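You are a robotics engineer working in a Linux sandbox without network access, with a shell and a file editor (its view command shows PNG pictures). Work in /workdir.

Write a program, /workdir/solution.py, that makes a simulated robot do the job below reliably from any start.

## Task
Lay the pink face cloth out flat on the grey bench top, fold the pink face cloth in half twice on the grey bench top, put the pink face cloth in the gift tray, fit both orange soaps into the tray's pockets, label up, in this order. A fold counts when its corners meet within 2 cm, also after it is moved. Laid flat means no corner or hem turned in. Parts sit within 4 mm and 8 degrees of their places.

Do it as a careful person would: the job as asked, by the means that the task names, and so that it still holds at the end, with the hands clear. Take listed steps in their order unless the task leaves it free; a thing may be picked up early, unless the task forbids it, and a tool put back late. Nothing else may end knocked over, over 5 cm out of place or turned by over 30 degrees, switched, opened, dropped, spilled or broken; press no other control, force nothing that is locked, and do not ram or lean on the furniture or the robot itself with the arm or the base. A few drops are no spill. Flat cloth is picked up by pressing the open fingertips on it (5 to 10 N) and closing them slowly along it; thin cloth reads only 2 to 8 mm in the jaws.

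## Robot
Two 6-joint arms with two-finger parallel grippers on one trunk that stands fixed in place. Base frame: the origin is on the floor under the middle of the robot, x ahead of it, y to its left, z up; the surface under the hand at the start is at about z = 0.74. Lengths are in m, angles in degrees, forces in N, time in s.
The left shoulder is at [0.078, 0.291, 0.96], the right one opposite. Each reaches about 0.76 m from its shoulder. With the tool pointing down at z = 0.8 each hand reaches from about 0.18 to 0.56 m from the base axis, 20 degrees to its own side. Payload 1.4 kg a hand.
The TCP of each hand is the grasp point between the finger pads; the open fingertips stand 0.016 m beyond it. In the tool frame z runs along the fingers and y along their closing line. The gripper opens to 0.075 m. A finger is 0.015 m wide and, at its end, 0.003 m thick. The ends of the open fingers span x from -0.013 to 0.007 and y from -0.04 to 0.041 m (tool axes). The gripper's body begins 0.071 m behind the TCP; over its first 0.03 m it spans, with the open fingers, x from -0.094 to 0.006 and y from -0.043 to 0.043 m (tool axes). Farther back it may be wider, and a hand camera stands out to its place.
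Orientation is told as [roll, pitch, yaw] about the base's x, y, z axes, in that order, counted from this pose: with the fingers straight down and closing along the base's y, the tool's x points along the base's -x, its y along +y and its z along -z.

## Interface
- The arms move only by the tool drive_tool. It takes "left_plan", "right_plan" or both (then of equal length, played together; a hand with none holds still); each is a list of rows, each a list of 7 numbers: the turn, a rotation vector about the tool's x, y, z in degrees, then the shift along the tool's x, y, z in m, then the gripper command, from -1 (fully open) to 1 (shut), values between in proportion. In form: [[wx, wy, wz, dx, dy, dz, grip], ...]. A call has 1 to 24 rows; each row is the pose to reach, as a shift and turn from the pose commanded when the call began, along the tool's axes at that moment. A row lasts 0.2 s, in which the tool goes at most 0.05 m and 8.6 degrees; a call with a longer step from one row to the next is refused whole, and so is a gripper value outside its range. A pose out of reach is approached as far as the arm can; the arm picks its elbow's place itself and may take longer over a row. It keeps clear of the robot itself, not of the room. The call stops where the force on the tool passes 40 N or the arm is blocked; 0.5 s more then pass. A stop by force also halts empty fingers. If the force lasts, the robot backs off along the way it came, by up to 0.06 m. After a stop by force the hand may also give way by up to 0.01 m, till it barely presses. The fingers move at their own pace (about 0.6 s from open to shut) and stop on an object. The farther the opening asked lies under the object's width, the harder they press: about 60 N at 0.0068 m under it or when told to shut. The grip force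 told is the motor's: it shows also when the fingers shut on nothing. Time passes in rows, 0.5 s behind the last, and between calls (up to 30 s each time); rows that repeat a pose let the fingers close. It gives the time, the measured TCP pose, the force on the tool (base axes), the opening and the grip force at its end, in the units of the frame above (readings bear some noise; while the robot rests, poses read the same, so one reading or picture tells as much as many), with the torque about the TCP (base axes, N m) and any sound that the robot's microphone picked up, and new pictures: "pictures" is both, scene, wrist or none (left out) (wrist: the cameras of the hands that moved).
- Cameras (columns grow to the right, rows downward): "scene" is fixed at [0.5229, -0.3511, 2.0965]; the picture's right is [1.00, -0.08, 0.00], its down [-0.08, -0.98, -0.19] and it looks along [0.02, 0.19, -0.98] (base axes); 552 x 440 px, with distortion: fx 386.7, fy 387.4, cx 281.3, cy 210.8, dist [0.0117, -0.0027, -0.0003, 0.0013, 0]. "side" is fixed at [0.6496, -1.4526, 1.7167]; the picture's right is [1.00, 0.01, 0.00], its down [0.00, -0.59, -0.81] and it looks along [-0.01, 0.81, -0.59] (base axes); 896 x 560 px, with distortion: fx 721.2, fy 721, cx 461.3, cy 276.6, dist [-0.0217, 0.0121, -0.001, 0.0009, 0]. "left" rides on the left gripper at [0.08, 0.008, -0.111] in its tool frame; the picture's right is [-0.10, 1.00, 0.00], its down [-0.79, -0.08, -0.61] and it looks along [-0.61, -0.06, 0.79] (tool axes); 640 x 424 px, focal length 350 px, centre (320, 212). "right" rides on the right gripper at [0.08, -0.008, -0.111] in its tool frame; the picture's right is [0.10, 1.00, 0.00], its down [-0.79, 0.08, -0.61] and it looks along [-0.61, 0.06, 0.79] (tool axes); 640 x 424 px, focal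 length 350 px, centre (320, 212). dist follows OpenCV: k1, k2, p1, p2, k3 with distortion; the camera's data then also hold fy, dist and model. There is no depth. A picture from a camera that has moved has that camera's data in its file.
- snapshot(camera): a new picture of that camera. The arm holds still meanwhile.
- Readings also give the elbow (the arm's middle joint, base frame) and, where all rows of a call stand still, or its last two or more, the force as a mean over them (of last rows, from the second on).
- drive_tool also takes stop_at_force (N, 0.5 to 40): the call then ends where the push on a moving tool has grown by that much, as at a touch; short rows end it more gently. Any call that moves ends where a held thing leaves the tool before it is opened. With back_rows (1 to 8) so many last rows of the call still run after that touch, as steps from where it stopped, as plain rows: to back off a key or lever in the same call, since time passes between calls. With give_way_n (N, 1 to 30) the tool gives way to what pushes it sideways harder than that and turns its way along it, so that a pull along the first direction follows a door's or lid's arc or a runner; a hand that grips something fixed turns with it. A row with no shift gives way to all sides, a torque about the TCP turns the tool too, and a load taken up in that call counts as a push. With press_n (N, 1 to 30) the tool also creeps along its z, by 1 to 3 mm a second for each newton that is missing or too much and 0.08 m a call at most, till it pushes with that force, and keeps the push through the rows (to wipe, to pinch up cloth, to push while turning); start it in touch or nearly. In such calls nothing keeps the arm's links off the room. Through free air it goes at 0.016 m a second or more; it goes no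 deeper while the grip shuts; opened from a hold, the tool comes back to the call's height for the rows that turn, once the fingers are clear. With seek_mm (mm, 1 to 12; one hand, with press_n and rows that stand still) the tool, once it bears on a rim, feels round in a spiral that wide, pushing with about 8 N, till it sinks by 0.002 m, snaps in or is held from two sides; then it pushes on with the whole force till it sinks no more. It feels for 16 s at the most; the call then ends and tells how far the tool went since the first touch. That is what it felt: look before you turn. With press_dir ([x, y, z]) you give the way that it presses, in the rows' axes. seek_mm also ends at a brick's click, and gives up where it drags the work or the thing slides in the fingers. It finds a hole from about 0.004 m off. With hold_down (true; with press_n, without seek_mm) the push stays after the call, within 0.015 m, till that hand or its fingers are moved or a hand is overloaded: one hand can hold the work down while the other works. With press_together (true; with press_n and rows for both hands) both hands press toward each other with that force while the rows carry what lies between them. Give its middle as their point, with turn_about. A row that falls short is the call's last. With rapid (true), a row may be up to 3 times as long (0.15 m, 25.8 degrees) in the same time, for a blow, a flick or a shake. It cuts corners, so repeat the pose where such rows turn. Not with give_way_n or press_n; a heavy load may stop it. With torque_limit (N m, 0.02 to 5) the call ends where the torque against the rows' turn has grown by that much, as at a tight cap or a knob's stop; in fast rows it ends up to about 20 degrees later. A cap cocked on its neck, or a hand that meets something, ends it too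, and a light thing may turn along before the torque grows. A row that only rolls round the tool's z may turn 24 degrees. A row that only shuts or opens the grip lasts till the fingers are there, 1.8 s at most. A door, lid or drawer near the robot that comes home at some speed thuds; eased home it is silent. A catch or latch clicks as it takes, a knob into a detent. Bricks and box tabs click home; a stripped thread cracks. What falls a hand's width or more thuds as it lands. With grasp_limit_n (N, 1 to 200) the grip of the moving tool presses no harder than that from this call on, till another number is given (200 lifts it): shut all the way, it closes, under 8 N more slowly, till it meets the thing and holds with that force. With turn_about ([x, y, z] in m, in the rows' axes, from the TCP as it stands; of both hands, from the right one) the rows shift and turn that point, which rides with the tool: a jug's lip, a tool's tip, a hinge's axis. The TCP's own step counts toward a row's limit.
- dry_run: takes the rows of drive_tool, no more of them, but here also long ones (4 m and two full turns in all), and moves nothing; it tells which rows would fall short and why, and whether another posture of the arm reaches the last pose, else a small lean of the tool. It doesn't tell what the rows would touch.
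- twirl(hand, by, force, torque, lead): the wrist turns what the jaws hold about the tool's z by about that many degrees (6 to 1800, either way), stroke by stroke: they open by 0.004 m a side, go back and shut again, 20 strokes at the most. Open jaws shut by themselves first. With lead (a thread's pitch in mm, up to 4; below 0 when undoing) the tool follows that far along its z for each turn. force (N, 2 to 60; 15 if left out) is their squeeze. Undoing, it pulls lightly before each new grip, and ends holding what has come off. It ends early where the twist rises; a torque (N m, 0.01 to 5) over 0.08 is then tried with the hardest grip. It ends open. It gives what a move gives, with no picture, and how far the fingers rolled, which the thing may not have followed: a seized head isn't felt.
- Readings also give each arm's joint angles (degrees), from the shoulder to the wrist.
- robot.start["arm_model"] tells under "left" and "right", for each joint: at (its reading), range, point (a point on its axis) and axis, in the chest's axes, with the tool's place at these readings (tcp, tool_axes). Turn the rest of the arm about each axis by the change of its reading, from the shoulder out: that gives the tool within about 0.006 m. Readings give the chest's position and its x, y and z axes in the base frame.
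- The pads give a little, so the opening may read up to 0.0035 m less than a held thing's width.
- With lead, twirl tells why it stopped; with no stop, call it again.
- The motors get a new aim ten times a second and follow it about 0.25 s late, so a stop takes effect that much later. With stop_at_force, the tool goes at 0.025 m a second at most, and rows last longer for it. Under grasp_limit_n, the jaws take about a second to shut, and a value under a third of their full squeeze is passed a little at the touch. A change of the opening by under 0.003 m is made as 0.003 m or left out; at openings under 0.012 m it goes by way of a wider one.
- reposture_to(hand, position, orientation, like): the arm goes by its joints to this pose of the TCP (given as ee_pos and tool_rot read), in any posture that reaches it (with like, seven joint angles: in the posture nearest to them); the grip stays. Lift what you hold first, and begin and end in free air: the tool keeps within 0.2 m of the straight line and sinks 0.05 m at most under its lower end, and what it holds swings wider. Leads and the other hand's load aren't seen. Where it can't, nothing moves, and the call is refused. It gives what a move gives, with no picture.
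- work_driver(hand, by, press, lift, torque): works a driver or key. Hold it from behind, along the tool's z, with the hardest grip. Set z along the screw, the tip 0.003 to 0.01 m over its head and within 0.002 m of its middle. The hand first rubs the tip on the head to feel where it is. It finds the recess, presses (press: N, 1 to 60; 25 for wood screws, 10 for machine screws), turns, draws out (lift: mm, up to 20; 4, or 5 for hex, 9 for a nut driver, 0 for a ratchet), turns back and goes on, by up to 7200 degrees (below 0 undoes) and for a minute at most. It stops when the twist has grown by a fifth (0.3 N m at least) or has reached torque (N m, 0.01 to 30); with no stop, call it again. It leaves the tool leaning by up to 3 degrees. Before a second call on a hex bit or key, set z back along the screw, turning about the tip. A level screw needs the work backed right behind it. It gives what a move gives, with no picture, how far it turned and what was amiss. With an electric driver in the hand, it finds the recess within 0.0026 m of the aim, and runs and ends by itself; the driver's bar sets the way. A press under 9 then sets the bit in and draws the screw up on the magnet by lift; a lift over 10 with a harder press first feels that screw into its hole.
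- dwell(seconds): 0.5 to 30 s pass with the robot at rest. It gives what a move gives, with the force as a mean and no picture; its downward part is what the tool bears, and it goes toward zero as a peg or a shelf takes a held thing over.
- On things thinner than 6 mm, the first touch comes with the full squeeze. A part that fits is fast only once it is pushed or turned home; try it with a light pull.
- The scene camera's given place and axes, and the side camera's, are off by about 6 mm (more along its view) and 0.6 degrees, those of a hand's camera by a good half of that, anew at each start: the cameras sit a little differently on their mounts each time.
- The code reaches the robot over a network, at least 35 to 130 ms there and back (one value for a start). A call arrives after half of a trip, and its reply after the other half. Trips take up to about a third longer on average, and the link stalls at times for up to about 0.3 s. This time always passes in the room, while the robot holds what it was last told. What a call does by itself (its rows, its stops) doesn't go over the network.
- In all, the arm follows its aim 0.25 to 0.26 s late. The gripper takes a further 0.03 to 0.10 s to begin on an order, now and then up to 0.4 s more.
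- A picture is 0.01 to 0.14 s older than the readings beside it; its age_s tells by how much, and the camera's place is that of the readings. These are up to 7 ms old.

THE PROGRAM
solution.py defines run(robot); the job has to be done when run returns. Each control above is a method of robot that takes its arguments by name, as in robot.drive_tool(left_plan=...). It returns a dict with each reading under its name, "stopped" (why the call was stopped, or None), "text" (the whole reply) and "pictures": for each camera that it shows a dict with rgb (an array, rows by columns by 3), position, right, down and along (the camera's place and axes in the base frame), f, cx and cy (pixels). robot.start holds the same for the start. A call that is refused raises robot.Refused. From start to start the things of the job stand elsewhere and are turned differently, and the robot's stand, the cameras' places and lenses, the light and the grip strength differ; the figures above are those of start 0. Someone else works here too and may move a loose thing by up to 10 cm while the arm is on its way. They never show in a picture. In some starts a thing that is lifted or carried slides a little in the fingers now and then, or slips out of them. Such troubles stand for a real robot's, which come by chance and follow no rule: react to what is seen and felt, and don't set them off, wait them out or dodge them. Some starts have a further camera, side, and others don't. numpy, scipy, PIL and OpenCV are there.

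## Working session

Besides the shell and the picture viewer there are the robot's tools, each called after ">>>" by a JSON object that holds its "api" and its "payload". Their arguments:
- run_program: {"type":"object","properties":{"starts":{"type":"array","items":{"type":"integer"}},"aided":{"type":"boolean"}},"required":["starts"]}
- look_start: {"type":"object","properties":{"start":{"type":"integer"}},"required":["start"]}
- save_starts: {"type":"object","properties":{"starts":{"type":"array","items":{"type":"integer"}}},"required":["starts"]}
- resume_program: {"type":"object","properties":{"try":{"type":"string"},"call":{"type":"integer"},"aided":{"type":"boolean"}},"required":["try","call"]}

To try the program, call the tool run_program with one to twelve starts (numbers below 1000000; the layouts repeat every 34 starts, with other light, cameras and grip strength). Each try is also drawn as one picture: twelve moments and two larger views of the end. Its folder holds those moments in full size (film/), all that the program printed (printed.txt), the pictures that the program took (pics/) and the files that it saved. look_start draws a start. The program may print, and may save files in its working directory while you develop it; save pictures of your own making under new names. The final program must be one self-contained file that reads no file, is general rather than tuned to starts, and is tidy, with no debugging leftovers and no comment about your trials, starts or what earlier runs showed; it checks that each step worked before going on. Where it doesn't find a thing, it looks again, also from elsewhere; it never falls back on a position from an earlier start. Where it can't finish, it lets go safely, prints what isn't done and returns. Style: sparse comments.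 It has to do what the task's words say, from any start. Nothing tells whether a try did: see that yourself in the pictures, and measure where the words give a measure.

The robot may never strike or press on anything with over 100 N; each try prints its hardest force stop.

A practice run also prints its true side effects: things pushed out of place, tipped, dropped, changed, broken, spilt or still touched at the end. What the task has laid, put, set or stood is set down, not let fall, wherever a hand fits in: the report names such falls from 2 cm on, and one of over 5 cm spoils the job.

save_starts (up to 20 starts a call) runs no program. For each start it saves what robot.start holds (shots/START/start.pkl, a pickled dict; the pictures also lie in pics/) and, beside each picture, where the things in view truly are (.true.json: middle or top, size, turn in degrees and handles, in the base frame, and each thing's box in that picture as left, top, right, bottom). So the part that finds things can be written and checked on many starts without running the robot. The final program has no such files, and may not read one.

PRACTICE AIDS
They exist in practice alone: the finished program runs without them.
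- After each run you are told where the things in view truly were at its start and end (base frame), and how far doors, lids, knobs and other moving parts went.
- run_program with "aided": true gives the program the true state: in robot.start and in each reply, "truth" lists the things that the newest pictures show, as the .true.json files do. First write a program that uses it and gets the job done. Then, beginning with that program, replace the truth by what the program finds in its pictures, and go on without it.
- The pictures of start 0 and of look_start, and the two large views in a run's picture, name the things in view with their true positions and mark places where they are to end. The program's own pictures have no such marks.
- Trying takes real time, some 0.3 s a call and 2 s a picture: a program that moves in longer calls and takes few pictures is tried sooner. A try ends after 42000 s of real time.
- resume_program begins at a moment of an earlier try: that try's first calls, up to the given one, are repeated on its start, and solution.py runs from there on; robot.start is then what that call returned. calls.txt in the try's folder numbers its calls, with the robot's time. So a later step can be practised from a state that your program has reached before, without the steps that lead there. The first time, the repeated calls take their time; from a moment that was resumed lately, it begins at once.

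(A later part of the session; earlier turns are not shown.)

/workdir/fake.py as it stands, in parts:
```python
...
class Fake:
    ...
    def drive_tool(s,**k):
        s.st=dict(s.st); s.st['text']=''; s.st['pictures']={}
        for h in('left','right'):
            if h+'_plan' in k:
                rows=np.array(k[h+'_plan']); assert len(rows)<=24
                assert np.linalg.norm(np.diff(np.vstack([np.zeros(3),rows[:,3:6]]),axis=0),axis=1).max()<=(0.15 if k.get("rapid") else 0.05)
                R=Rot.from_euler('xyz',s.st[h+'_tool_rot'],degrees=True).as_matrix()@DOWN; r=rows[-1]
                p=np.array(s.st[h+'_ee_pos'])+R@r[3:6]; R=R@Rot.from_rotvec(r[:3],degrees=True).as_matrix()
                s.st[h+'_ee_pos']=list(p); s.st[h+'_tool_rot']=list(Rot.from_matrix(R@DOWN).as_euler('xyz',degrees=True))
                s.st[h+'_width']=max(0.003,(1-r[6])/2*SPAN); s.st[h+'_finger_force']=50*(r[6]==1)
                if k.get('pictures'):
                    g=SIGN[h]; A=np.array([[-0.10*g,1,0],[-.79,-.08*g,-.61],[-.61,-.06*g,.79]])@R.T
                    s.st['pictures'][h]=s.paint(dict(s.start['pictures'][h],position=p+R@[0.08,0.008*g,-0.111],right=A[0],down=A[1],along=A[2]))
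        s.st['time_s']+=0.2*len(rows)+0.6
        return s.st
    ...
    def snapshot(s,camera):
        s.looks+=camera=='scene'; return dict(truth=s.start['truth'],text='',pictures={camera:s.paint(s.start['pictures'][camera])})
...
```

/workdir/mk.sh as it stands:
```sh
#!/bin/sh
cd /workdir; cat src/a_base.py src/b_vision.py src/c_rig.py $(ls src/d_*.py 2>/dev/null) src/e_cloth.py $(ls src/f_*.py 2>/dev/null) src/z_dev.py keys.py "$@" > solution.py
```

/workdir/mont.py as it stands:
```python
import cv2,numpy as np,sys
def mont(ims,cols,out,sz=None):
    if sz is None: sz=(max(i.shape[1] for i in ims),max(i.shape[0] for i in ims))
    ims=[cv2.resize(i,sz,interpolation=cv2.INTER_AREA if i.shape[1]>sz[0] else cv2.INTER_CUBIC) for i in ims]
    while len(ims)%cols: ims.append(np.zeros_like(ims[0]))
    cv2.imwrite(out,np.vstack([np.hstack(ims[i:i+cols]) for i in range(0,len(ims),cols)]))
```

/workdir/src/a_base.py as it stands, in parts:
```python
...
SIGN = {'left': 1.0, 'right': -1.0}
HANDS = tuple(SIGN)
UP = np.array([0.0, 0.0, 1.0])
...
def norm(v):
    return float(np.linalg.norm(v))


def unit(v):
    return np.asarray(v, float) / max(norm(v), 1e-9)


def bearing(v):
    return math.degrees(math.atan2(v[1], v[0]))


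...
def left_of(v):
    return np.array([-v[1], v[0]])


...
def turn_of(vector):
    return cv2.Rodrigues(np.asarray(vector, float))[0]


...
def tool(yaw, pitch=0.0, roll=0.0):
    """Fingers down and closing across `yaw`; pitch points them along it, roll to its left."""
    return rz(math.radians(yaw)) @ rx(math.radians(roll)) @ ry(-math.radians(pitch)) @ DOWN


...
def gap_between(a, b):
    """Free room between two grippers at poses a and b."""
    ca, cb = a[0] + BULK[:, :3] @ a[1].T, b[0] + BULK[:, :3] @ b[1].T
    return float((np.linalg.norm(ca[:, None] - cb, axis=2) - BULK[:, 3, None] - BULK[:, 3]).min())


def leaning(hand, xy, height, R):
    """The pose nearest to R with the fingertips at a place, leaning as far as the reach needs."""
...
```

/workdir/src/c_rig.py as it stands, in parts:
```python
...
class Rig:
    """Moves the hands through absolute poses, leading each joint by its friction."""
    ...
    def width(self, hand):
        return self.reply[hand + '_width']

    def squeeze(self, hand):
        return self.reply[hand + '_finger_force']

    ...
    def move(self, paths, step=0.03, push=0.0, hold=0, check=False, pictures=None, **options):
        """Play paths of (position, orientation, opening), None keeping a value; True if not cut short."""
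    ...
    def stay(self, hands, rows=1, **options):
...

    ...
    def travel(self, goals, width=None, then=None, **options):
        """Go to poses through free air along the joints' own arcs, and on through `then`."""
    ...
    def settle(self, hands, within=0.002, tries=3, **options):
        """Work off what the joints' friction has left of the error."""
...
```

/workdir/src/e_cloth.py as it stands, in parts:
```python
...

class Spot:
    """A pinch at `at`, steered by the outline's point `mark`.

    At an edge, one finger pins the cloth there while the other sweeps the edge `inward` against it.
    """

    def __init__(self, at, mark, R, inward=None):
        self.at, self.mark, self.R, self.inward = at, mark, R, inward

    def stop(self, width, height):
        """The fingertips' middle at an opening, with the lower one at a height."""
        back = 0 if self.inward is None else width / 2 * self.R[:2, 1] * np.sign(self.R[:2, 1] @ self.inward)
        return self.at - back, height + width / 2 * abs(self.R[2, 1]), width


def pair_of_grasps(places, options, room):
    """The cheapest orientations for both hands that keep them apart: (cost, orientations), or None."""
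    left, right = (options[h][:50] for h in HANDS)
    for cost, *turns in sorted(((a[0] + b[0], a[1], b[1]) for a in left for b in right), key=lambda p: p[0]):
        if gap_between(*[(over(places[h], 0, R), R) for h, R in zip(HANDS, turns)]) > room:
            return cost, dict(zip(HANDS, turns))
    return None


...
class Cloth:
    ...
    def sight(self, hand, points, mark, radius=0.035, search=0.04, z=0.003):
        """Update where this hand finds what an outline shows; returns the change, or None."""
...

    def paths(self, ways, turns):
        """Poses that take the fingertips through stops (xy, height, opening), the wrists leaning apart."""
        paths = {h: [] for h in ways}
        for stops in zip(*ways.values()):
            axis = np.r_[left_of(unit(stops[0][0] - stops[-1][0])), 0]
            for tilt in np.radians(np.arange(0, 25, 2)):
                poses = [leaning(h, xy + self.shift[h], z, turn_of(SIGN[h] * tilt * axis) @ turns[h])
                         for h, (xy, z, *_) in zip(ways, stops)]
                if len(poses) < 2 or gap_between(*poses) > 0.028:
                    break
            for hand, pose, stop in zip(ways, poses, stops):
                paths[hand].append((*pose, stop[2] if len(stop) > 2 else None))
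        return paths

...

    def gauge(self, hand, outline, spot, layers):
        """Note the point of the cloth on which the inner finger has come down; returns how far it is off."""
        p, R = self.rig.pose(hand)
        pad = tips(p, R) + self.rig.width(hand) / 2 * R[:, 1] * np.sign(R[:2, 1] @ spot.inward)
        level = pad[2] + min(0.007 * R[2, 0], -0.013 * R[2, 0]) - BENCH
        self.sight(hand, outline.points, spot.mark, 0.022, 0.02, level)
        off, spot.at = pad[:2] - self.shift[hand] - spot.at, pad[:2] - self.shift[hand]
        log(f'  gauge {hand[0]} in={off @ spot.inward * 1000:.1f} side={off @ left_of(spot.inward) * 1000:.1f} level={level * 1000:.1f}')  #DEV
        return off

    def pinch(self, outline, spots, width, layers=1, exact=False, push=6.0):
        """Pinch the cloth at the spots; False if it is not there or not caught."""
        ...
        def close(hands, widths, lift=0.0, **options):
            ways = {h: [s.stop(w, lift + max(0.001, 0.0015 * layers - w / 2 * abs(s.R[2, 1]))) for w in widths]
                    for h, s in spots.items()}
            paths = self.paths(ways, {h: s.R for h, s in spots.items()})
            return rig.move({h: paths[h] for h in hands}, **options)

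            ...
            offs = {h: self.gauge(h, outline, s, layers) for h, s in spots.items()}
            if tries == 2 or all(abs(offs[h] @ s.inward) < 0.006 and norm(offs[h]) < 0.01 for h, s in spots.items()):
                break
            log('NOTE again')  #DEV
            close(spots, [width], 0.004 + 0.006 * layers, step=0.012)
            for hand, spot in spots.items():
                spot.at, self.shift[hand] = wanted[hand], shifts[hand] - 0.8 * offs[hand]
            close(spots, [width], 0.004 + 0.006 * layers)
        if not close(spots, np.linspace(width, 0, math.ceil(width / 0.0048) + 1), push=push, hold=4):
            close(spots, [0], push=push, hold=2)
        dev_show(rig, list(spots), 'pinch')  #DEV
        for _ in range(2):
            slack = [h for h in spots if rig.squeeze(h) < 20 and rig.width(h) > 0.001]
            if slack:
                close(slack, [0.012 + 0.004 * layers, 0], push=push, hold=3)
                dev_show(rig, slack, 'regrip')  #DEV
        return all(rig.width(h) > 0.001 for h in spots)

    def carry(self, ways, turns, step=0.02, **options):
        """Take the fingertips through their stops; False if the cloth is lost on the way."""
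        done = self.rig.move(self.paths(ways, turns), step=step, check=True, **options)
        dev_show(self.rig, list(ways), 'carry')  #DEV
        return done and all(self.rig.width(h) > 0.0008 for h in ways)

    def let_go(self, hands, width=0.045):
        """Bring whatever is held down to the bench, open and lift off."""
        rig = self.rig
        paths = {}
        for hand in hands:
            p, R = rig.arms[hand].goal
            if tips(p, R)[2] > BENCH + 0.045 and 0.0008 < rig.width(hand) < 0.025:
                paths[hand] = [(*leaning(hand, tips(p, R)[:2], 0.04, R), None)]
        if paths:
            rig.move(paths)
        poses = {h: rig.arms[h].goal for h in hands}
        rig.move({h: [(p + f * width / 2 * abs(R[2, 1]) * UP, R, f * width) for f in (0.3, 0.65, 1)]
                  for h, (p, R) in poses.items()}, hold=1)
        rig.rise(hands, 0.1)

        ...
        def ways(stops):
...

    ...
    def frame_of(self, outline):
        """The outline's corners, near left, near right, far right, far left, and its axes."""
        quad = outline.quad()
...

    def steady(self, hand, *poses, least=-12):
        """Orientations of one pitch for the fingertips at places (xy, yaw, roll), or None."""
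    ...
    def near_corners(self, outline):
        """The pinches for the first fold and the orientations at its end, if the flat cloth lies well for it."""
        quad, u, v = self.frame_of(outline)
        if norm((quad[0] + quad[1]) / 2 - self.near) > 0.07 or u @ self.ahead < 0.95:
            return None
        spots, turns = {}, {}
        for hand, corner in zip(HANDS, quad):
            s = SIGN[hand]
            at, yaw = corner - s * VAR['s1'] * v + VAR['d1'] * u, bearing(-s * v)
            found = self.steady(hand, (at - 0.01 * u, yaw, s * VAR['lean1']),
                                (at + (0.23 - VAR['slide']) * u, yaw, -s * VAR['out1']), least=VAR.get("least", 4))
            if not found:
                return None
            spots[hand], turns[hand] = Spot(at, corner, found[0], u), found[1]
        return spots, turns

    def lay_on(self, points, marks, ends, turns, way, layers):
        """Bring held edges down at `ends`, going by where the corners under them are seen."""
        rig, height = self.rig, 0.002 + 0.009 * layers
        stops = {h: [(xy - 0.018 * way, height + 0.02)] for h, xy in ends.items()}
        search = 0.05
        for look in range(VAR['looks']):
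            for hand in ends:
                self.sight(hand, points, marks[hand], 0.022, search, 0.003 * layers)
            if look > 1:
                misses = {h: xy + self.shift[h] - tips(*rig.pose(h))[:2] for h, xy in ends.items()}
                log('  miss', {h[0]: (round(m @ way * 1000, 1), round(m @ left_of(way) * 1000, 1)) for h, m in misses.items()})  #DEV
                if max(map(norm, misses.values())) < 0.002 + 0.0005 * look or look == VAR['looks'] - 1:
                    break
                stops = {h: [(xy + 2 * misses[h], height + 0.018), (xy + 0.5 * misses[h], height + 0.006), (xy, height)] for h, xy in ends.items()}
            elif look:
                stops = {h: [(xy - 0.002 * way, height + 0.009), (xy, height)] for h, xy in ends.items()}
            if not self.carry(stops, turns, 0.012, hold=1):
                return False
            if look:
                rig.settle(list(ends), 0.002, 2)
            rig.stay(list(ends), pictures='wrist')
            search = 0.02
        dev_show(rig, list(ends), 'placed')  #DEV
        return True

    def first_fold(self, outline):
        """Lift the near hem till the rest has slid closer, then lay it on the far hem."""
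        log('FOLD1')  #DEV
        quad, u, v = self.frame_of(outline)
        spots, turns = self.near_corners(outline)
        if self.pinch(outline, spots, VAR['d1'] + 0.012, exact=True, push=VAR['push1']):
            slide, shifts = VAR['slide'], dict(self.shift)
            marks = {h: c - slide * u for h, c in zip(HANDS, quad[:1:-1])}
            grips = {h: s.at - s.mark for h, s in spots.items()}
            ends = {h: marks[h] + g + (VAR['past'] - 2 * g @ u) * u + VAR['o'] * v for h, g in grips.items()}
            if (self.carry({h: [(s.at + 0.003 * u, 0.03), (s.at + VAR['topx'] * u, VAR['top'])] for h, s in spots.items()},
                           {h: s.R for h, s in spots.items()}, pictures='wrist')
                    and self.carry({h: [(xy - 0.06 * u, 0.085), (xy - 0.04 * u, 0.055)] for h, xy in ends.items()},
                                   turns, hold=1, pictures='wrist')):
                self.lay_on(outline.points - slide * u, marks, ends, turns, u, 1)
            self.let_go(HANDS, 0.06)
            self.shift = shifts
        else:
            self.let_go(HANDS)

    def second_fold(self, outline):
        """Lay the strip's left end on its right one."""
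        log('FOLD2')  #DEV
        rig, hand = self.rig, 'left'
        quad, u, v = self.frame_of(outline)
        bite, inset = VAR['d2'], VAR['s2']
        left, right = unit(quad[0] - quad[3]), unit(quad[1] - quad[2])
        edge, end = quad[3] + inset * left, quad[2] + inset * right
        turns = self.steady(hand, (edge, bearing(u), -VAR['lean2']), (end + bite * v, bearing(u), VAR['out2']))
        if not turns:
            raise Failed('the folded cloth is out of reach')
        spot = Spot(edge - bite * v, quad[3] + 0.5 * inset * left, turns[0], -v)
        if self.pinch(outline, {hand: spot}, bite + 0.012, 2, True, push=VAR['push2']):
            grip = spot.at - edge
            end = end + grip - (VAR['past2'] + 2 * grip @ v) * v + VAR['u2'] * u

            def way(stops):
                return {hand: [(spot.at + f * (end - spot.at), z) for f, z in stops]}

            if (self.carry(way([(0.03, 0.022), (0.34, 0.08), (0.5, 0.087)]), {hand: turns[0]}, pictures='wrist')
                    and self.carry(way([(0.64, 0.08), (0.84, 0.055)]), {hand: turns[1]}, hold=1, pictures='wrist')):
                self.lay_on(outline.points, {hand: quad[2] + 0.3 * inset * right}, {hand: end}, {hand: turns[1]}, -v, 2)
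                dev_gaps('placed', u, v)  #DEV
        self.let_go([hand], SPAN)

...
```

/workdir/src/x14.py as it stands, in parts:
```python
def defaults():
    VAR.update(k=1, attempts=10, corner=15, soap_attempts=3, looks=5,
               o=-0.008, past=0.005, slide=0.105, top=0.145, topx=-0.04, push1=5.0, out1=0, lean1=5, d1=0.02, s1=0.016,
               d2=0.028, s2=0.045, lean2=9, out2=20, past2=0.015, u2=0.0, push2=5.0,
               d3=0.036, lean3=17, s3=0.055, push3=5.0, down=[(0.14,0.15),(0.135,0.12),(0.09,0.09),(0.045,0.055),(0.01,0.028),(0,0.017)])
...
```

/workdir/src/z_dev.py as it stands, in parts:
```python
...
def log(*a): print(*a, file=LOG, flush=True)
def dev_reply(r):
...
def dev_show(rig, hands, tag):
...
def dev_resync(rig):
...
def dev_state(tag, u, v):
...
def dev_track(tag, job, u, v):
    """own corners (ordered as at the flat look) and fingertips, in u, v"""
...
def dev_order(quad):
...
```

```bash
cd /workdir; grep -v carry runs/018_start4/log.txt | cut -c1-200 | tr -d ','; ls runs/018_start4/pics | grep left.png | tr '\n' ' '
```

```text
LOOK t=62/322 area=1.01 angles=[96 94 94 98] open=1.0 top=0.748 oc=[[0.555 0.287 0.744] [0.29 0.267 0.745] [0.306 0.005 0.743] [0.571 0.019 0.743]]
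  sight left [-4.  5.] [0. 0.] 0.97
  sight right [-6. -2.] [-3.  3.] 0.98
  sight left [-1.  2.] [-4.  5.] 0.97
  sight right [0. 0.] [-9.  1.] 0.98
  touch   t=76 l p=[0.292 0.252 0.758] e=[-5.  -0.3  0.3] rot=[  4. -14. -87.] F=[-0. -2. 10.] w=0.041 ff=0.1
  touch   t=76 r p=[0.306 0.017 0.758] e=[-2.5 -0.5 -0.3] rot=[ -5. -14.  95.] F=[ 2. -0.  7.] w=0.0408 ff=0.1
  sight left [0. 1.] [-5.  7.] 0.97
  gauge l in=-4.8 side=-0.9 level=2.8
  sight right [ 0. -3.] [-9.  1.] 0.96
  gauge r in=-2.0 side=2.7 level=2.5
  pinch   t=80 l p=[0.308 0.25  0.759] e=[-4.3 -3.2  2.3] rot=[  4. -14. -87.] F=[-6. -2.  9.] w=0.003 ff=20.1
  pinch   t=80 r p=[0.32  0.018 0.757] e=[-6.4 -0.3  0.1] rot=[ -4. -14.  95.] F=[-7. -5.  7.] w=0.0047 ff=11.9
  regrip  t=81 r p=[0.323 0.019 0.757] e=[-3.1  0.4  0. ] rot=[ -5. -14.  95.] F=[-5. -3.  6.] w=0.0037 ff=53.1
TR pinch L tip [328 226 5] C [327 239 4] D [569 248 5] sh [-4 8] | R tip [326 3 2] B [328 -11 5] A [560 -20 3] sh [-9 -1] top 16
TR top L tip [295 227 145] C [292 241 145] D [463 244 5] sh [-4 8] | R tip [290 5 144] B [293 -9 145] A [444 -23 3] sh [-9 -1] top 156
TR  -60 90 L tip [369 228 92] C [367 242 93] D [459 244 5] sh [-4 8] | R tip [360 3 90] B [362 -11 91] A [441 -24 3] sh [-9 -1] top 102
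TR  -40 65 L tip [390 228 68] C [388 242 69] D [459 244 5] sh [-4 8] | R tip [382 4 66] B [383 -10 68] A [441 -24 3] sh [-9 -1] top 78
  sight left [ 7. -4.] [-5.  8.] 0.95
  sight right [-7. -1.] [-9. -2.] 0.95
TR  -30 55 L tip [407 225 57] C [405 238 58] D [459 244 5] sh [2 4] | R tip [387 5 60] B [388 -8 61] A [441 -24 3] sh [-16 -2] top 72
  sight left [-1.  0.] [2. 4.] 0.96
  sight right [ 0. -1.] [-16.  -3.] 0.95
TR  -20 42 L tip [414 223 44] C [413 238 44] D [459 244 4] sh [1 4] | R tip [395 1 44] B [396 -13 45] A [441 -24 3] sh [-16 -3] top 56
TR  -10 32 L tip [425 223 35] C [423 238 35] D [459 244 5] sh [1 4] | R tip [404 1 34] B [406 -12 36] A [441 -24 3] sh [-16 -3] top 46
TR    0 24 L tip [436 223 27] C [434 237 28] D [459 244 5] sh [1 4] | R tip [414 0 25] B [415 -13 27] A [441 -24 3] sh [-16 -3] top 38
TR   10 24 L tip [448 223 28] C [446 238 29] D [461 244 5] sh [1 4] | R tip [424 1 26] B [425 -13 28] A [441 -24 3] sh [-16 -3] top 39
TR   20 24 L tip [456 223 28] C [455 238 28] D [462 244 5] sh [1 4] | R tip [434 1 27] B [436 -12 29] A [441 -24 3] sh [-16 -3] top 40
TR   30 24 L tip [467 223 28] C [465 237 29] D [463 244 5] sh [1 4] | R tip [445 0 27] B [446 -12 29] A [441 -24 3] sh [-16 -3] top 40
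TR  -30 70 L tip [404 224 66] C [403 240 67] D [463 244 5] sh [1 4] | R tip [386 3 68] B [389 -12 69] A [441 -24 3] sh [-16 -3] top 79
  sight left [ 4. -2.] [1. 4.] 0.95
  sight right [-1.  3.] [-16.  -4.] 0.94
TR  -20 55 L tip [419 221 57] C [417 237 57] D [463 244 5] sh [5 2] | R tip [393 5 55] B [394 -8 56] A [441 -24 3] sh [-17 1] top 67
  sight left [1. 0.] [5. 2.] 0.95
  sight right [ 2. -4.] [-17.  -1.] 0.95
TR    0 45 L tip [440 219 48] C [439 233 48] D [463 244 5] sh [6 2] | R tip [415 -2 46] B [416 -15 48] A [441 -24 3] sh [-15 -4] top 58
TR    0 34 L tip [440 221 35] C [438 235 35] D [463 244 5] sh [6 2] | R tip [418 0 37] B [419 -13 39] A [441 -24 3] sh [-15 -4] top 49
TR    0 24 L tip [439 221 25] C [438 235 26] D [463 244 5] sh [6 2] | R tip [417 0 28] B [418 -13 30] A [441 -24 3] sh [-15 -4] top 41
  sight left [0. 2.] [6. 2.] 0.96
  sight right [ 1. -2.] [-15.  -5.] 0.95
TR    0 24 L tip [440 222 25] C [439 236 26] D [463 244 5] sh [6 4] | R tip [417 -2 24] B [419 -15 26] A [441 -24 3] sh [-14 -6] top 37
TR open 0.015 L tip [437 222 26] C [436 243 28] D [463 242 5] sh [6 4] | R tip [412 -6 25] B [410 -20 27] A [440 -24 3] sh [-14 -6] top 36
TR open 0.03 L tip [438 223 29] C [443 239 35] D [463 242 5] sh [6 4] | R tip [413 -6 29] B [404 5 32] A [440 -24 3] sh [-14 -6] top 36
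TR open 0.045 L tip [438 223 36] C [450 231 44] D [463 242 5] sh [6 4] | R tip [412 -6 36] B [425 15 47] A [440 -24 3] sh [-14 -6] top 47
TR open 0.055 L tip [439 223 55] C [486 242 8] D [463 242 3] sh [6 4] | R tip [413 -6 57] B [479 -17 3] A [440 -25 3] sh [-14 -6] top 23
TR open 0.055 L tip [439 224 82] C [486 242 8] D [463 242 3] sh [6 4] | R tip [414 -6 83] B [479 -17 3] A [440 -25 3] sh [-14 -6] top 23
LOOK t=116/699 area=0.56 angles=[98 102 93 102] open=0.54 top=0.763 oc=[[0.447 0.271 0.743] [0.47 0.272 0.748] [0.479 0.013 0.743] [0.441 0.003 0.743]]
ST fold1 B-A[39 8] C-D[23 0] z [3 3 8 3] A [440 -25] D [463 242] top 23 t=116
060_left.png 066_left.png 069_left.png 073_left.png 075_left.png 077_left.png 080_left.png 082_left.png 084_left.png 086_left.png 089_left.png 091_left.png 093_left.png 095_left.png 097_left.png 100_left.png 102_left.png 104_left.png 106_left.png 109_left.png 111_left.png 113_left.png 115_left.png 117_left.png 120_left.png 
```

```bash
cd /workdir; cat > cr.py <<'E'
import sys,glob,cv2
from mont import mont
d=glob.glob('runs/'+sys.argv[1]+'*')[0]; ims=[]
for h in sys.argv[2].split(','):
    for a in sys.argv[3:]:
        im=cv2.imread(f'{d}/pics/{a}_{h}.png')[40:320,190:450].copy(); cv2.putText(im,a+h[0],(5,18),0,0.55,(0,0,255),2); ims.append(im)
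mont(ims,min(len(sys.argv[3:]),8),'v/m0.png',(234,252))
E
python3 cr.py 018_start4 left,right 069 073 075 086 093 111 113 115
```

```text
(no output)
```

View /workdir/v/m0.png

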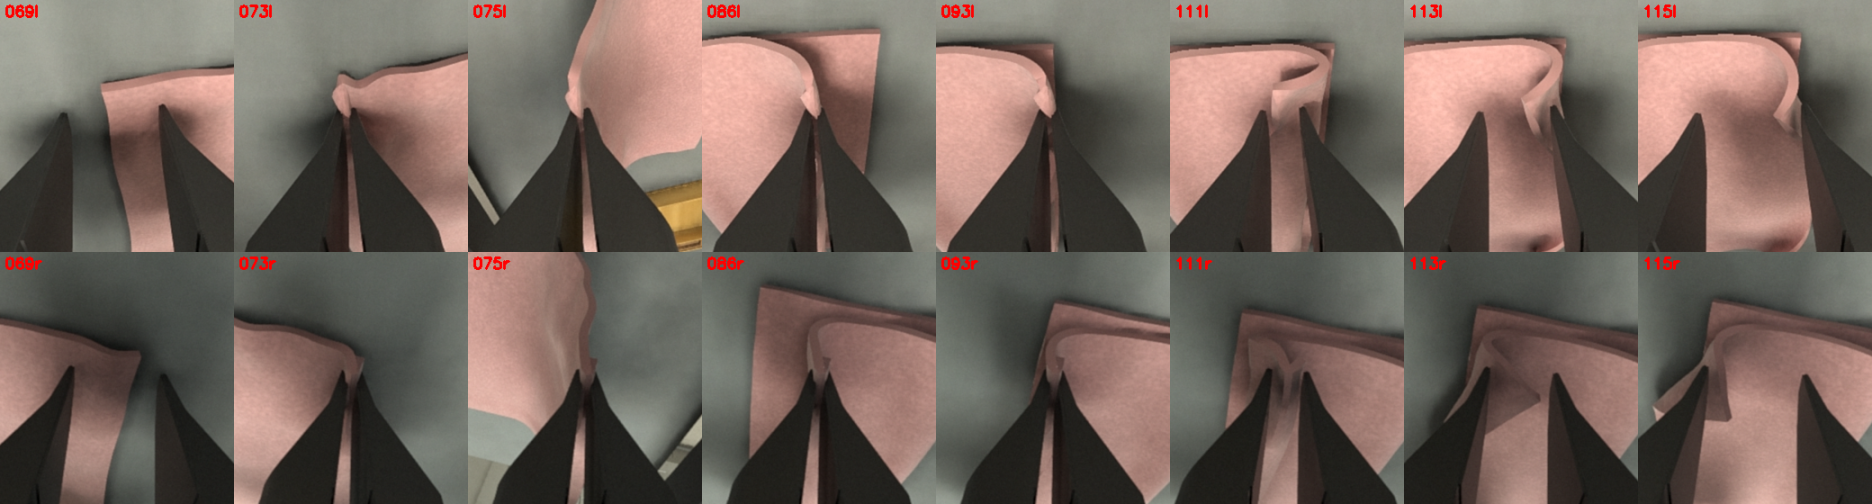

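```bash
cd /workdir; cp src/e_cloth.py v/e_cloth_016.py; python3 - <<'E'
s=open('src/e_cloth.py').read()
a=s.index('class Spot:'); b=s.index('def pair_of_grasps')
s=s[:a]+'''class Spot:
    """A pinch at `at`, steered by the outline's point `mark`.

    At an edge, one finger pins the cloth there while the other sweeps the edge `inward` against it;
    the hand leans as it closes, so that the sweeping finger stays `step` below the pinning one.
    """

    def __init__(self, at, mark, R, inward=None, step=0.0):
        self.at, self.mark, self.R, self.inward, self.step = at, mark, R, inward, step

    def stop(self, width, height):
        """The fingertips' middle at an opening, with the lower one at a height, and the orientation."""
        if self.inward is None:
            return self.at, height, width, self.R
        lean = math.asin(min(self.step / max(width, 0.016), VAR['most']))
        R = turn_of(-lean * np.r_[left_of(self.inward), 0]) @ self.R
        back = width / 2 * R[:2, 1] * np.sign(R[:2, 1] @ self.inward)
        return self.at - back, height + width / 2 * abs(R[2, 1]), width, R


'''+s[b:]
a=s.index('    def paths(self'); b=s.index('    def gauge(')
s=s[:a]+'''    def paths(self, ways, turns=None):
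        """Poses that take the fingertips through stops (xy, height, opening, orientation), the wrists leaning apart."""
        paths = {h: [] for h in ways}
        for stops in zip(*ways.values()):
            axis = np.r_[left_of(unit(stops[0][0] - stops[-1][0])), 0]
            for tilt in np.radians(np.arange(0, 25, 2)):
                poses = [leaning(h, stop[0] + self.shift[h], stop[1],
                                 turn_of(SIGN[h] * tilt * axis) @ (stop[3] if len(stop) > 3 else turns[h]))
                         for h, stop in zip(ways, stops)]
                if len(poses) < 2 or gap_between(*poses) > 0.028:
                    break
            for hand, pose, stop in zip(ways, poses, stops):
                paths[hand].append((*pose, stop[2] if len(stop) > 2 else None))
        return paths

    def hover(self, outline, spots, width, layers):
        """Bring the open fingers over the spots as the hands' own cameras see them."""
        rig, height = self.rig, 0.014 + 0.005 * layers

        def above(z):
            return self.paths({h: [s.stop(width, z)] for h, s in spots.items()})

        high = {h: path[0][:2] for h, path in above(height + 0.055).items()}
        if not rig.travel(high, width, then=above(height + 0.022), hold=1, pictures='wrist'):
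            return False
        for look in range(3):
            changes = [self.sight(h, outline.points, s.mark, z=0.003 * layers) for h, s in spots.items()]
            if any(c is None for c in changes):
                return False
            if look and max(map(norm, changes)) < 0.008:
                break
            if not rig.move(above(height), step=0.012, hold=1, check=True):
                return False
            rig.settle(list(spots), 0.003, 2)
            rig.stay(list(spots), pictures='wrist')
        return True

'''+s[b:]
s=s.replace('''            ways = {h: [s.stop(w, lift + max(0.001, 0.0015 * layers - w / 2 * abs(s.R[2, 1]))) for w in widths]
                    for h, s in spots.items()}
            paths = self.paths(ways, {h: s.R for h, s in spots.items()})
''','''            paths = self.paths({h: [s.stop(w, lift + 0.001) for w in widths] for h, s in spots.items()})
''')
a=s.index('        if not close(spots, np.linspace(width, 0'); b=s.index('    def carry(')
s=s[:a]+'''        # Small changes of the opening get lost, so the last one is large.
        widths = [*np.linspace(width, 0.013, math.ceil((width - 0.013) / 0.0045) + 1), VAR['shut'] * exact]
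        if not close(spots, widths, push=push, hold=3):
            close(spots, [0], push=push, hold=2)
        dev_show(rig, list(spots), 'pinch')  #DEV
        slack = [h for h in spots if rig.squeeze(h) < 5]
        if slack:
            close(slack, [0.008, 0], push=push, hold=3)
            dev_show(rig, slack, 'regrip')  #DEV
        return all(rig.width(h) > 0.001 for h in spots)

'''+s[b:]
s=s.replace("def carry(self, ways, turns, step","def carry(self, ways, turns=None, step")
a=s.index('    def lay_on('); b=s.index('    def second_fold(')
s=s[:a]+'''    def first_fold(self, outline):
        """Lift the near hem till the rest has slid closer, bring it down short of the far hem and draw it up to that."""
        log('FOLD1')  #DEV
        rig = self.rig
        quad, u, v = self.frame_of(outline)
        dev_order(quad)  #DEV
        spots, turns = self.near_corners(outline)
        shifts = self.shift
        if self.pinch(outline, spots, VAR['d1'] + 0.012, exact=True, push=VAR['push1']):
            dev_bite(self, spots, u, v)  #DEV
            slide, shifts = VAR['slide'], dict(self.shift)
            marks = {h: c - slide * u for h, c in zip(HANDS, quad[:1:-1])}
            grips = {h: s.at - s.mark for h, s in spots.items()}
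            ends = {h: marks[h] + g + (VAR['past'] - 2 * g @ u) * u + VAR['o'] * v for h, g in grips.items()}

            def short(*stops):
                return {h: [(xy - x * u, *rest) for x, *rest in stops] for h, xy in ends.items()}

            held = (self.carry({h: [(s.at + 0.003 * u, 0.03), (s.at + VAR['topx'] * u, VAR['top'])] for h, s in spots.items()}, turns)
                    and self.carry(short((0.085, 0.1), (0.06, 0.06)), turns, hold=1, pictures='wrist'))
            for search, stops in ((0.05, [(0.045, 0.042), (0.028, 0.028)]), (0.02, [(0.008, VAR['h1'])]), (0.012, [(0, VAR['h1'])])):
                if held:
                    dev_track('lay', self, u, v)  #DEV
                    for hand in HANDS:
                        self.sight(hand, outline.points - slide * u, marks[hand], 0.022, search)
                    held = self.carry(short(*stops), turns, 0.012, hold=1)
                    rig.settle(HANDS, 0.002, 2)
                    rig.stay(HANDS, pictures='wrist')
            dev_track('placed', self, u, v)  #DEV
            if held:
                self.carry(short((0, VAR['h1'] + 0.003, 0.015), (0, VAR['h1'] + 0.008, 0.03), (0, VAR['h1'] + 0.016, 0.045), (0, VAR['h1'] + 0.03, 0.055)), turns)
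        self.let_go(HANDS, 0.055)
        self.shift = shifts

'''+s[b:]
s=s.replace('''        poses = {h: rig.arms[h].goal for h in hands}
        rig.move({h: [(p + f * width / 2 * abs(R[2, 1]) * UP, R, f * width) for f in (0.3, 0.65, 1)]
                  for h, (p, R) in poses.items()}, hold=1)
''','''        poses = {h: rig.arms[h].goal for h in hands if rig.arms[h].width < 0.025}
        if poses:
            rig.move({h: [(p + f * width / 2 * abs(R[2, 1]) * UP, R, f * width) for f in (0.3, 0.65, 1)]
                      for h, (p, R) in poses.items()}, hold=1)
''')
s=s.replace("found = self.steady(hand, (at - 0.01 * u, yaw, s * VAR['lean1']),","found = self.steady(hand, (at - 0.01 * u, yaw, s * 5),")
s=s.replace("Spot(at, corner, found[0], u), found[1]","Spot(at, corner, found[1], u, VAR['step1']), found[1]")
s=s.replace("-s * VAR['out1'])","0)")
open('src/e_cloth.py','w').write(s)
E
cat >> src/z_dev.py <<'E'
def dev_bite(job, spots, u, v):
    job.rig.stay(HANDS, pictures='wrist'); dev_reply(job.rig.robot.snapshot(camera='scene')); dev_track('pinch', job, u, v)
    oc = np.array(TRUTH['pink face cloth']['own_corners'])[VAR['order']]
    log('BITE', *[f"{h[0]} gauged {(s.at - s.mark) @ u * 1000:.0f} true {265 - (oc[j, :2] - oc[i, :2]) @ u * 1000:.0f}" for (h, s), (i, j) in zip(spots.items(), ((0, 3), (1, 2)))])
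E
python3 - <<'E'
s=open('/workdir/src/x14.py').read()
s=s.replace("o=-0.008, past=0.005, slide=0.105, top=0.145, topx=-0.04, push1=5.0, out1=0, lean1=5, d1=0.02, s1=0.016,","o=0.0, past=0.0, slide=0.115, top=0.145, topx=-0.04, push1=5.0, step1=0.003, most=0.7, d1=0.027, s1=0.022, least=14, h1=0.024, shut=0.0012,")
open('/workdir/src/x14.py','w').write(s)
E
cat > src/x16.py <<'E'

def mid_fold(job,o,hand='left',w0=0.045,ku=0.0,lean=40,push=5.0,way=1,rapid=True,kv=0.0,pitch=0):
    rig=job.rig; quad,u,v=job.frame_of(o); c=quad.mean(0)+ku*u+kv*v
    ends=[(quad[0]+quad[3])/2,(quad[1]+quad[2])/2]
    R=job.steady(hand,(c,bearing(u),0),(ends[0],bearing(u),0),(ends[1],bearing(u),0))[0]
    sh=[]
    for e in ends:
        for k in range(2):
            ps=job.paths({hand:[(e,0.05)]},{hand:R})[hand]
            (rig.travel({hand:ps[0][:2]},w0,hold=1,pictures='wrist') if k==0 else rig.move({hand:ps},hold=1,pictures='wrist'))
            ch=job.sight(hand,o.points,e,0.04,0.04,0.008)
            if ch is not None and norm(ch)<0.012: break
        sh.append(job.shift[hand].copy())
    job.shift[hand]=(sh[0]+sh[1])/2
    job.carry({hand:[(c,0.05),(c,0.025)]},{hand:R},hold=1); rig.settle([hand],0.001,3)
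    job.carry({hand:[(c,0.003)]},{hand:R},0.008)
    job.carry({hand:[(c,0.003)]},{hand:R},push=push,hold=1,pictures='wrist'); dev_track('touch',job,u,v)
    job.carry({hand:[(c,0.003,w) for w in [*np.linspace(w0,0.014,8),0.003]]},{hand:R},push=push,hold=3,pictures='wrist'); dev_track('pinch',job,u,v)
    t=way*v; a=c-0.05*t
    job.carry({hand:[(c,0.05),(c-0.02*t,0.1),(a,0.165)]},{hand:R},hold=3,pictures='wrist'); dev_track('hang0',job,u,v)
    for p,l in ((30,0),(-20,0),(pitch,lean)):
        R2=tool(bearing(u),p,-way*l)
        job.carry({hand:[(a,0.165)]},{hand:R2},hold=4,pictures='wrist'); dev_track(f'hang {p} {l}',job,u,v)
    if rapid:
        job.carry({hand:[(a,0.15),(a,0.15),(a+0.07*t,0.12),(a+0.14*t,0.07),(a+0.17*t,0.045)]},{hand:R2},0.12,rapid=True,pictures='wrist')
    else:
        job.carry({hand:[(a,0.135),(a+0.06*t,0.11),(a+0.11*t,0.08),(a+0.16*t,0.05)]},{hand:R2},0.025,pictures='wrist')
    dev_track('half',job,u,v); e=a+0.185*t
    job.carry({hand:[(e,0.028)]},{hand:R2},hold=1,pictures='wrist'); dev_track('down',job,u,v)
    job.carry({hand:[(e,0.03,0.02),(e+0.008*t,0.036,0.04),(e+0.025*t,0.05,0.05),(e+0.035*t,0.09)]},{hand:R2},0.012,pictures='wrist'); dev_state('free',u,v)
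E
cat > src/x17.py <<'E'
def main(robot):
    dev_reply(robot.start); defaults()
    rig=Rig(robot); dev_resync(rig); job=Cloth(rig)
    o=job.look(); quad,u,v=job.frame_of(o); job.near=(quad[0]+quad[1])/2
    job.first_fold(o); o=job.look(); q,u,v=job.frame_of(o); dev_state('fold1',u,v)
    mid_fold(job,o,ku=0.03)
    o=job.look(); dev_state('fold2',u,v); q,u,v=job.frame_of(o)
E
./mk.sh src/x14.py src/x16.py src/x17.py; SEQ="[2,2,3,4]" python3 fake.py 4; grep -c . log.txt; grep "EXC" -A8 log.txt; grep "carry\|pinch\|touch" log.txt | cut -c1-120 | head -40
```

```text
4 72.2
73
  touch   t=11 l p=[0.305 0.264 0.752] e=[-11.4   0.   -6. ] rot=[  2. -14. -91.] F=[-0.  0. -1.] w=0.039 ff=0
  touch   t=11 r p=[0.307 0.022 0.744] e=[ -9.3 -11.2 -14.3] rot=[ -2. -12.  90.] F=[ 0. -1. -1.] w=0.039 ff=0
  touch   t=15 l p=[0.315 0.26  0.752] e=[-11.6   0.4  -6.4] rot=[  2. -14. -91.] F=[-0.  0. -1.] w=0.039 ff=0
  touch   t=15 r p=[0.314 0.045 0.742] e=[ -9.5 -11.3 -15.6] rot=[ -2. -12.  90.] F=[ 0. -1. -1.] w=0.039 ff=0
  pinch   t=18 l p=[0.317 0.262 0.749] e=[-14.    1.8  -7.1] rot=[  8. -14. -92.] F=[-0.  0. -1.] w=0.003 ff=0
  pinch   t=18 r p=[0.32  0.032 0.741] e=[-10.8 -11.9 -15.5] rot=[ -8. -11.  92.] F=[ 0. -1. -1.] w=0.003 ff=0
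TR pinch L tip [335, 258, 1] C [501, 250, 6] D [623, 246, 2] sh [5, -10] | R tip [335, 50, 0] B [527, 115, 3] A [686, 12
  carry   t=23 l p=[0.295 0.259 0.901] e=[ 0.1 -1.2  0.8] rot=[  0. -14. -90.] F=[-0.  0. -1.] w=0.003 ff=50
  carry   t=23 r p=[0.294 0.044 0.902] e=[0.  0.3 1.2] rot=[ -0. -14.  90.] F=[ 0. -1. -1.] w=0.003 ff=50
  carry   t=25 l p=[0.38  0.26  0.815] e=[ 0.5 -1.1 -0.3] rot=[ -0. -14. -90.] F=[-0.  0. -1.] w=0.003 ff=50
  carry   t=25 r p=[0.377 0.043 0.815] e=[ 0.5  0.3 -0.5] rot=[ -0. -14.  90.] F=[ 0. -1. -1.] w=0.003 ff=50
  carry   t=27 l p=[0.412 0.26  0.783] e=[ 0.5 -1.1 -0.4] rot=[  0. -14. -90.] F=[-0.  0. -1.] w=0.003 ff=50
  carry   t=27 r p=[0.409 0.042 0.783] e=[ 0.  -0.2 -0.6] rot=[  0. -14.  90.] F=[ 0. -1. -1.] w=0.003 ff=50
  carry   t=29 l p=[0.432 0.26  0.779] e=[-0.1 -1.  -0.4] rot=[ -0. -14. -90.] F=[-0.  0. -1.] w=0.003 ff=50
  carry   t=29 r p=[0.429 0.042 0.779] e=[ 0.  -0.2 -0.6] rot=[  0. -14.  90.] F=[ 0. -1. -1.] w=0.003 ff=50
  carry   t=31 l p=[0.44  0.26  0.779] e=[-0.1 -1.  -0.4] rot=[ -0. -14. -90.] F=[-0.  0. -1.] w=0.003 ff=50
  carry   t=31 r p=[0.437 0.042 0.779] e=[ 0.  -0.2 -0.6] rot=[  0. -14.  90.] F=[ 0. -1. -1.] w=0.003 ff=50
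  carry   t=33 l p=[0.44  0.26  0.811] e=[ 0.5 -1.1  1.1] rot=[  0. -14. -90.] F=[-0.  0. -1.] w=0.055001249999999995 ff
  carry   t=33 r p=[0.437 0.043 0.811] e=[0.5 0.2 1.4] rot=[ -0. -14.  90.] F=[ 0. -1. -1.] w=0.055001249999999995 ff=0
  carry   t=46 l p=[0.425 0.151 0.78 ] e=[-0.5  0.6 -1.1] rot=[ 0.  0. -0.] F=[-0.  0. -1.] w=0.045 ff=0
  carry   t=50 l p=[0.426 0.15  0.759] e=[ 0.3  0.3 -0.2] rot=[ 0. -0. -0.] F=[-0.  0. -1.] w=0.045 ff=0
  carry   t=51 l p=[0.423 0.153 0.747] e=[ -3.    2.8 -11.8] rot=[ 1.  1. -0.] F=[-0.  0. -1.] w=0.045 ff=0
TR touch L tip [423, 155, -9] C [502, 249, 6] D [624, 245, 2] sh [-3, -2] | R tip [210, -529, 170] B [527, 114, 3] A [68
  carry   t=54 l p=[0.423 0.153 0.747] e=[ -3.    2.8 -11.8] rot=[ 1.  1. -0.] F=[-0.  0. -1.] w=0.003 ff=0
TR pinch L tip [423, 155, -9] C [502, 249, 6] D [624, 245, 2] sh [-3, -2] | R tip [210, -529, 170] B [527, 114, 3] A [68
  carry   t=57 l p=[0.425 0.1   0.921] e=[-0.3 -0.  -0. ] rot=[ 0.  0. -0.] F=[-0.  0. -1.] w=0.003 ff=0
  carry   t=59 l p=[0.418 0.1   0.919] e=[ 0.1 -0.2  0.1] rot=[ -0. -30.   0.] F=[-0.  0. -1.] w=0.003 ff=0
  carry   t=61 l p=[0.426 0.102 0.921] e=[-0.5 -0.7  0.3] rot=[-9.  4. -2.] F=[-0.  0. -1.] w=0.003 ff=0
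  carry   t=64 l p=[0.426 0.11  0.918] e=[-0.  -0.6  0.8] rot=[-40.  -0.  -0.] F=[-0.  0. -1.] w=0.003 ff=0
  carry   t=65 l p=[0.426 0.281 0.797] e=[-0.2  0.3 -0.1] rot=[-40.   0.  -0.] F=[-0.  0. -1.] w=0.003 ff=0
  carry   t=67 l p=[0.426 0.296 0.78 ] e=[-0.2  0.3 -0.1] rot=[-40.   0.  -0.] F=[-0.  0. -1.] w=0.003 ff=0
  carry   t=69 l p=[0.426 0.331 0.842] e=[-0.2  0.3  0.1] rot=[-40.   0.  -0.] F=[-0.  0. -1.] w=0.049998749999999995 ff
```

>>> {"api": "resume_program", "payload": {"try": "014_start4", "call": 44, "aided": true}}

```text
start 4: the program ran to its end; ended at 141 s after 71 calls; force stops 0; side effects: none; picture: runs/019_start4/film.png
truly, at the start (base frame, m): pink face cloth middle [0.625, 0.208, 0.755], its own corners [[0.624, 0.242, 0.742], [0.502, 0.247, 0.746], [0.527, 0.112, 0.743], [0.686, 0.118, 0.743]], 48% lying open; grey bench top top [0.545, -0.18, 0.74], turned -90.0 degrees; gift tray top [0.438, -0.208, 0.745], turned -79.0 degrees; wooden gift tray middle [0.444, -0.238, 0.756], turned -79.0 degrees; lemongrass guest soap middle [0.237, -0.267, 0.754], turned -87.0 degrees; lemongrass guest soap middle [0.241, -0.345, 0.754], turned -87.0 degrees; white soap tray middle [0.239, -0.306, 0.744], turned -87.0 degrees
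truly, at the end (base frame, m): pink face cloth middle [0.413, 0.195, 0.757], its own corners [[0.433, 0.292, 0.743], [0.479, 0.193, 0.743], [0.496, 0.203, 0.747], [0.464, 0.049, 0.76]], 33% lying open; grey bench top top [0.545, -0.18, 0.74], turned -90.0 degrees; gift tray top [0.438, -0.208, 0.745], turned -79.0 degrees; wooden gift tray middle [0.444, -0.238, 0.756], turned -79.0 degrees; lemongrass guest soap middle [0.237, -0.267, 0.754], turned -87.0 degrees; lemongrass guest soap middle [0.241, -0.345, 0.754], turned -87.0 degrees; white soap tray middle [0.239, -0.306, 0.744], turned -87.0 degrees
```

```bash
cd /workdir; sed -i "s/50\*(r\[6\]==1)/50*(r[6]>0.9)/" fake.py; grep -v carry runs/019_start4/log.txt | cut -c1-200 | tr -d ',' | sed 's/R tip \[[0-9]* -5[0-9 ]*\]//; s/ sh \[[-0-9 ]*\]//g'; ls runs/019_start4/pics | grep left.png | tr '\n' ' '
```

```text
LOOK t=62/5 area=1.01 angles=[97 94 94 95] open=1.0 top=0.748 oc=[[0.555 0.287 0.744] [0.29 0.267 0.745] [0.306 0.005 0.743] [0.571 0.019 0.743]]
FOLD1
  sight left [-3.  4.] [0. 0.] 0.97
  sight right [-6. -2.] [-2.  3.] 0.97
  sight left [-2.  2.] [-3.  4.] 0.97
  sight right [0. 0.] [-8.  1.] 0.97
  touch   t=76 l p=[0.296 0.251 0.758] e=[-0.9  0.3  0.4] rot=[  4. -14. -87.] F=[-2. -1. 11.] w=0.039 ff=0.1
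  touch   t=76 r p=[0.307 0.017 0.757] e=[-2.3 -0.6 -0.5] rot=[ -4. -14.  95.] F=[2. 1. 9.] w=0.039 ff=0.0
  sight left [1. 1.] [-5.  6.] 0.97
  gauge l in=-2.0 side=-0.6 level=2.6
  sight right [ 0. -3.] [-8.  1.] 0.96
  gauge r in=-2.2 side=2.5 level=1.8
  pinch   t=79 l p=[0.31  0.251 0.759] e=[-2.6 -1.7  2.2] rot=[ 11. -14. -89.] F=[-7.  0. 14.] w=0.0043 ff=12.8
  pinch   t=79 r p=[0.316 0.018 0.756] e=[-7.5  0.  -0.7] rot=[-10. -14.  96.] F=[-6. -5.  8.] w=0.0047 ff=15.4
TR pinch L tip [331 226 4] C [323 241 5] D [571 245 4] | R tip [321 2 1] B [323 -10 5] A [555 -24 3] top 17
BITE l gauged 25 true 17 r gauged 25 true 33
TR lay L tip [372 228 61] C [364 244 64] D [453 251 5] | R tip [368 2 59] B [370 -11 62] A [445 -16 3] top 74
  sight left [-3.  2.] [-4.  7.] 0.97
  sight right [-10.   3.] [-8. -2.] 0.97
TR lay L tip [403 232 29] C [395 247 32] D [453 251 5] | R tip [390 4 29] B [391 -9 31] A [445 -16 3] top 42
  sight left [-1.  0.] [-7.  9.] 0.98
  sight right [ 3. -1.] [-18.   1.] 0.97
TR lay L tip [421 231 24] C [414 246 27] D [457 251 4] | R tip [413 3 23] B [414 -10 26] A [445 -16 3] top 37
  sight left [3. 0.] [-8.  9.] 0.97
  sight right [0. 0.] [-15.  -0.] 0.97
TR placed L tip [432 231 24] C [425 246 27] D [460 251 4] | R tip [420 3 24] B [421 -9 27] A [445 -17 3] top 37
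LOOK t=103/232 area=0.51 angles=[106 95 88 102] open=0.5 top=0.765 oc=[[0.443 0.279 0.744] [0.439 0.28 0.76] [0.456 0.018 0.754] [0.445 0.011 0.743]]
ST fold1 B-A[11 7] C-D[-4 1] z [3 14 20 4] A [445 -7] D [452 261] top 25 t=103
  sight left [ 1. -3.] [-4.  7.] 0.97
  sight left [5. 3.] [-3.  4.] 0.99
TR touch L tip [416 131 6] C [449 261 20] D [452 260 4] |  B [456 0 14] A [445 -6 3] top 25
TR pinch L tip [416 130 6] C [456 244 20] D [458 245 4] |  B [465 19 15] A [455 10 3] top 24
TR hang0 L tip [416 80 169] C [456 96 53] D [455 244 3] |  B [480 74 61] A [456 5 3] top 185
TR hang 30 0 L tip [415 82 167] C [495 106 81] D [455 244 3] |  B [504 48 92] A [456 5 3] top 193
TR hang -20 0 L tip [417 81 169] C [447 95 51] D [452 243 3] |  B [470 75 57] A [457 5 3] top 182
TR hang 0 40 L tip [418 82 164] C [451 96 47] D [453 245 3] |  B [480 68 60] A [453 3 3] top 177
TR half L tip [416 250 46] C [485 169 3] D [444 269 5] |  B [501 179 6] A [464 23 22] top 58
TR down L tip [417 265 32] C [485 174 3] D [443 274 4] |  B [502 183 7] A [467 31 19] top 51
ST free B-A[37 153] C-D[43 -101] z [20 7 3 3] A [465 30] D [442 274] top 51 t=138
LOOK t=141/601 area=0.34 angles=[70 96 87 114] open=0.33 top=0.791 oc=[[0.433 0.292 0.743] [0.479 0.193 0.743] [0.496 0.203 0.747] [0.464 0.049 0.76]]
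ST fold2 B-A[37 153] C-D[43 -101] z [20 7 3 3] A [465 30] D [442 274] top 51 t=141
061_left.png 067_left.png 070_left.png 072_left.png 077_left.png 083_left.png 088_left.png 092_left.png 102_left.png 104_left.png 115_left.png 117_left.png 120_left.png 122_left.png 124_left.png 127_left.png 129_left.png 131_left.png 133_left.png 
```

```bash
cd /workdir; python3 - <<'E'
import cv2
from mont import mont
ims=[]
for h in ('left','right'):
    for a in ('067','070','072','077'):
        im=cv2.imread(f'runs/019_start4/pics/{a}_{h}.png')[70:230,230:410].copy(); im=cv2.resize(im,None,fx=2.5,fy=2.5,interpolation=cv2.INTER_CUBIC); cv2.putText(im,a+h[0],(5,18),0,0.55,(0,0,255),2); ims.append(im)
mont(ims,4,'v/m0.png',(450,400))
E
cat runs/019_start4/calls.txt | sed -n 60,104p | cut -c1-70 | awk 'NR>8 && NR<14 || NR>36'
```

```text
68 89.1 s drive_tool
69 89.3 s dry_run
70 90.5 s drive_tool
71 91.5 s drive_tool
72 92.2 s drive_tool
96 116.9 s dry_run
97 121.3 s drive_tool
98 121.4 s dry_run
99 124.8 s drive_tool
100 124.9 s dry_run
101 127.3 s drive_tool
102 127.4 s dry_run
103 130.0 s drive_tool
104 130.1 s dry_run
```

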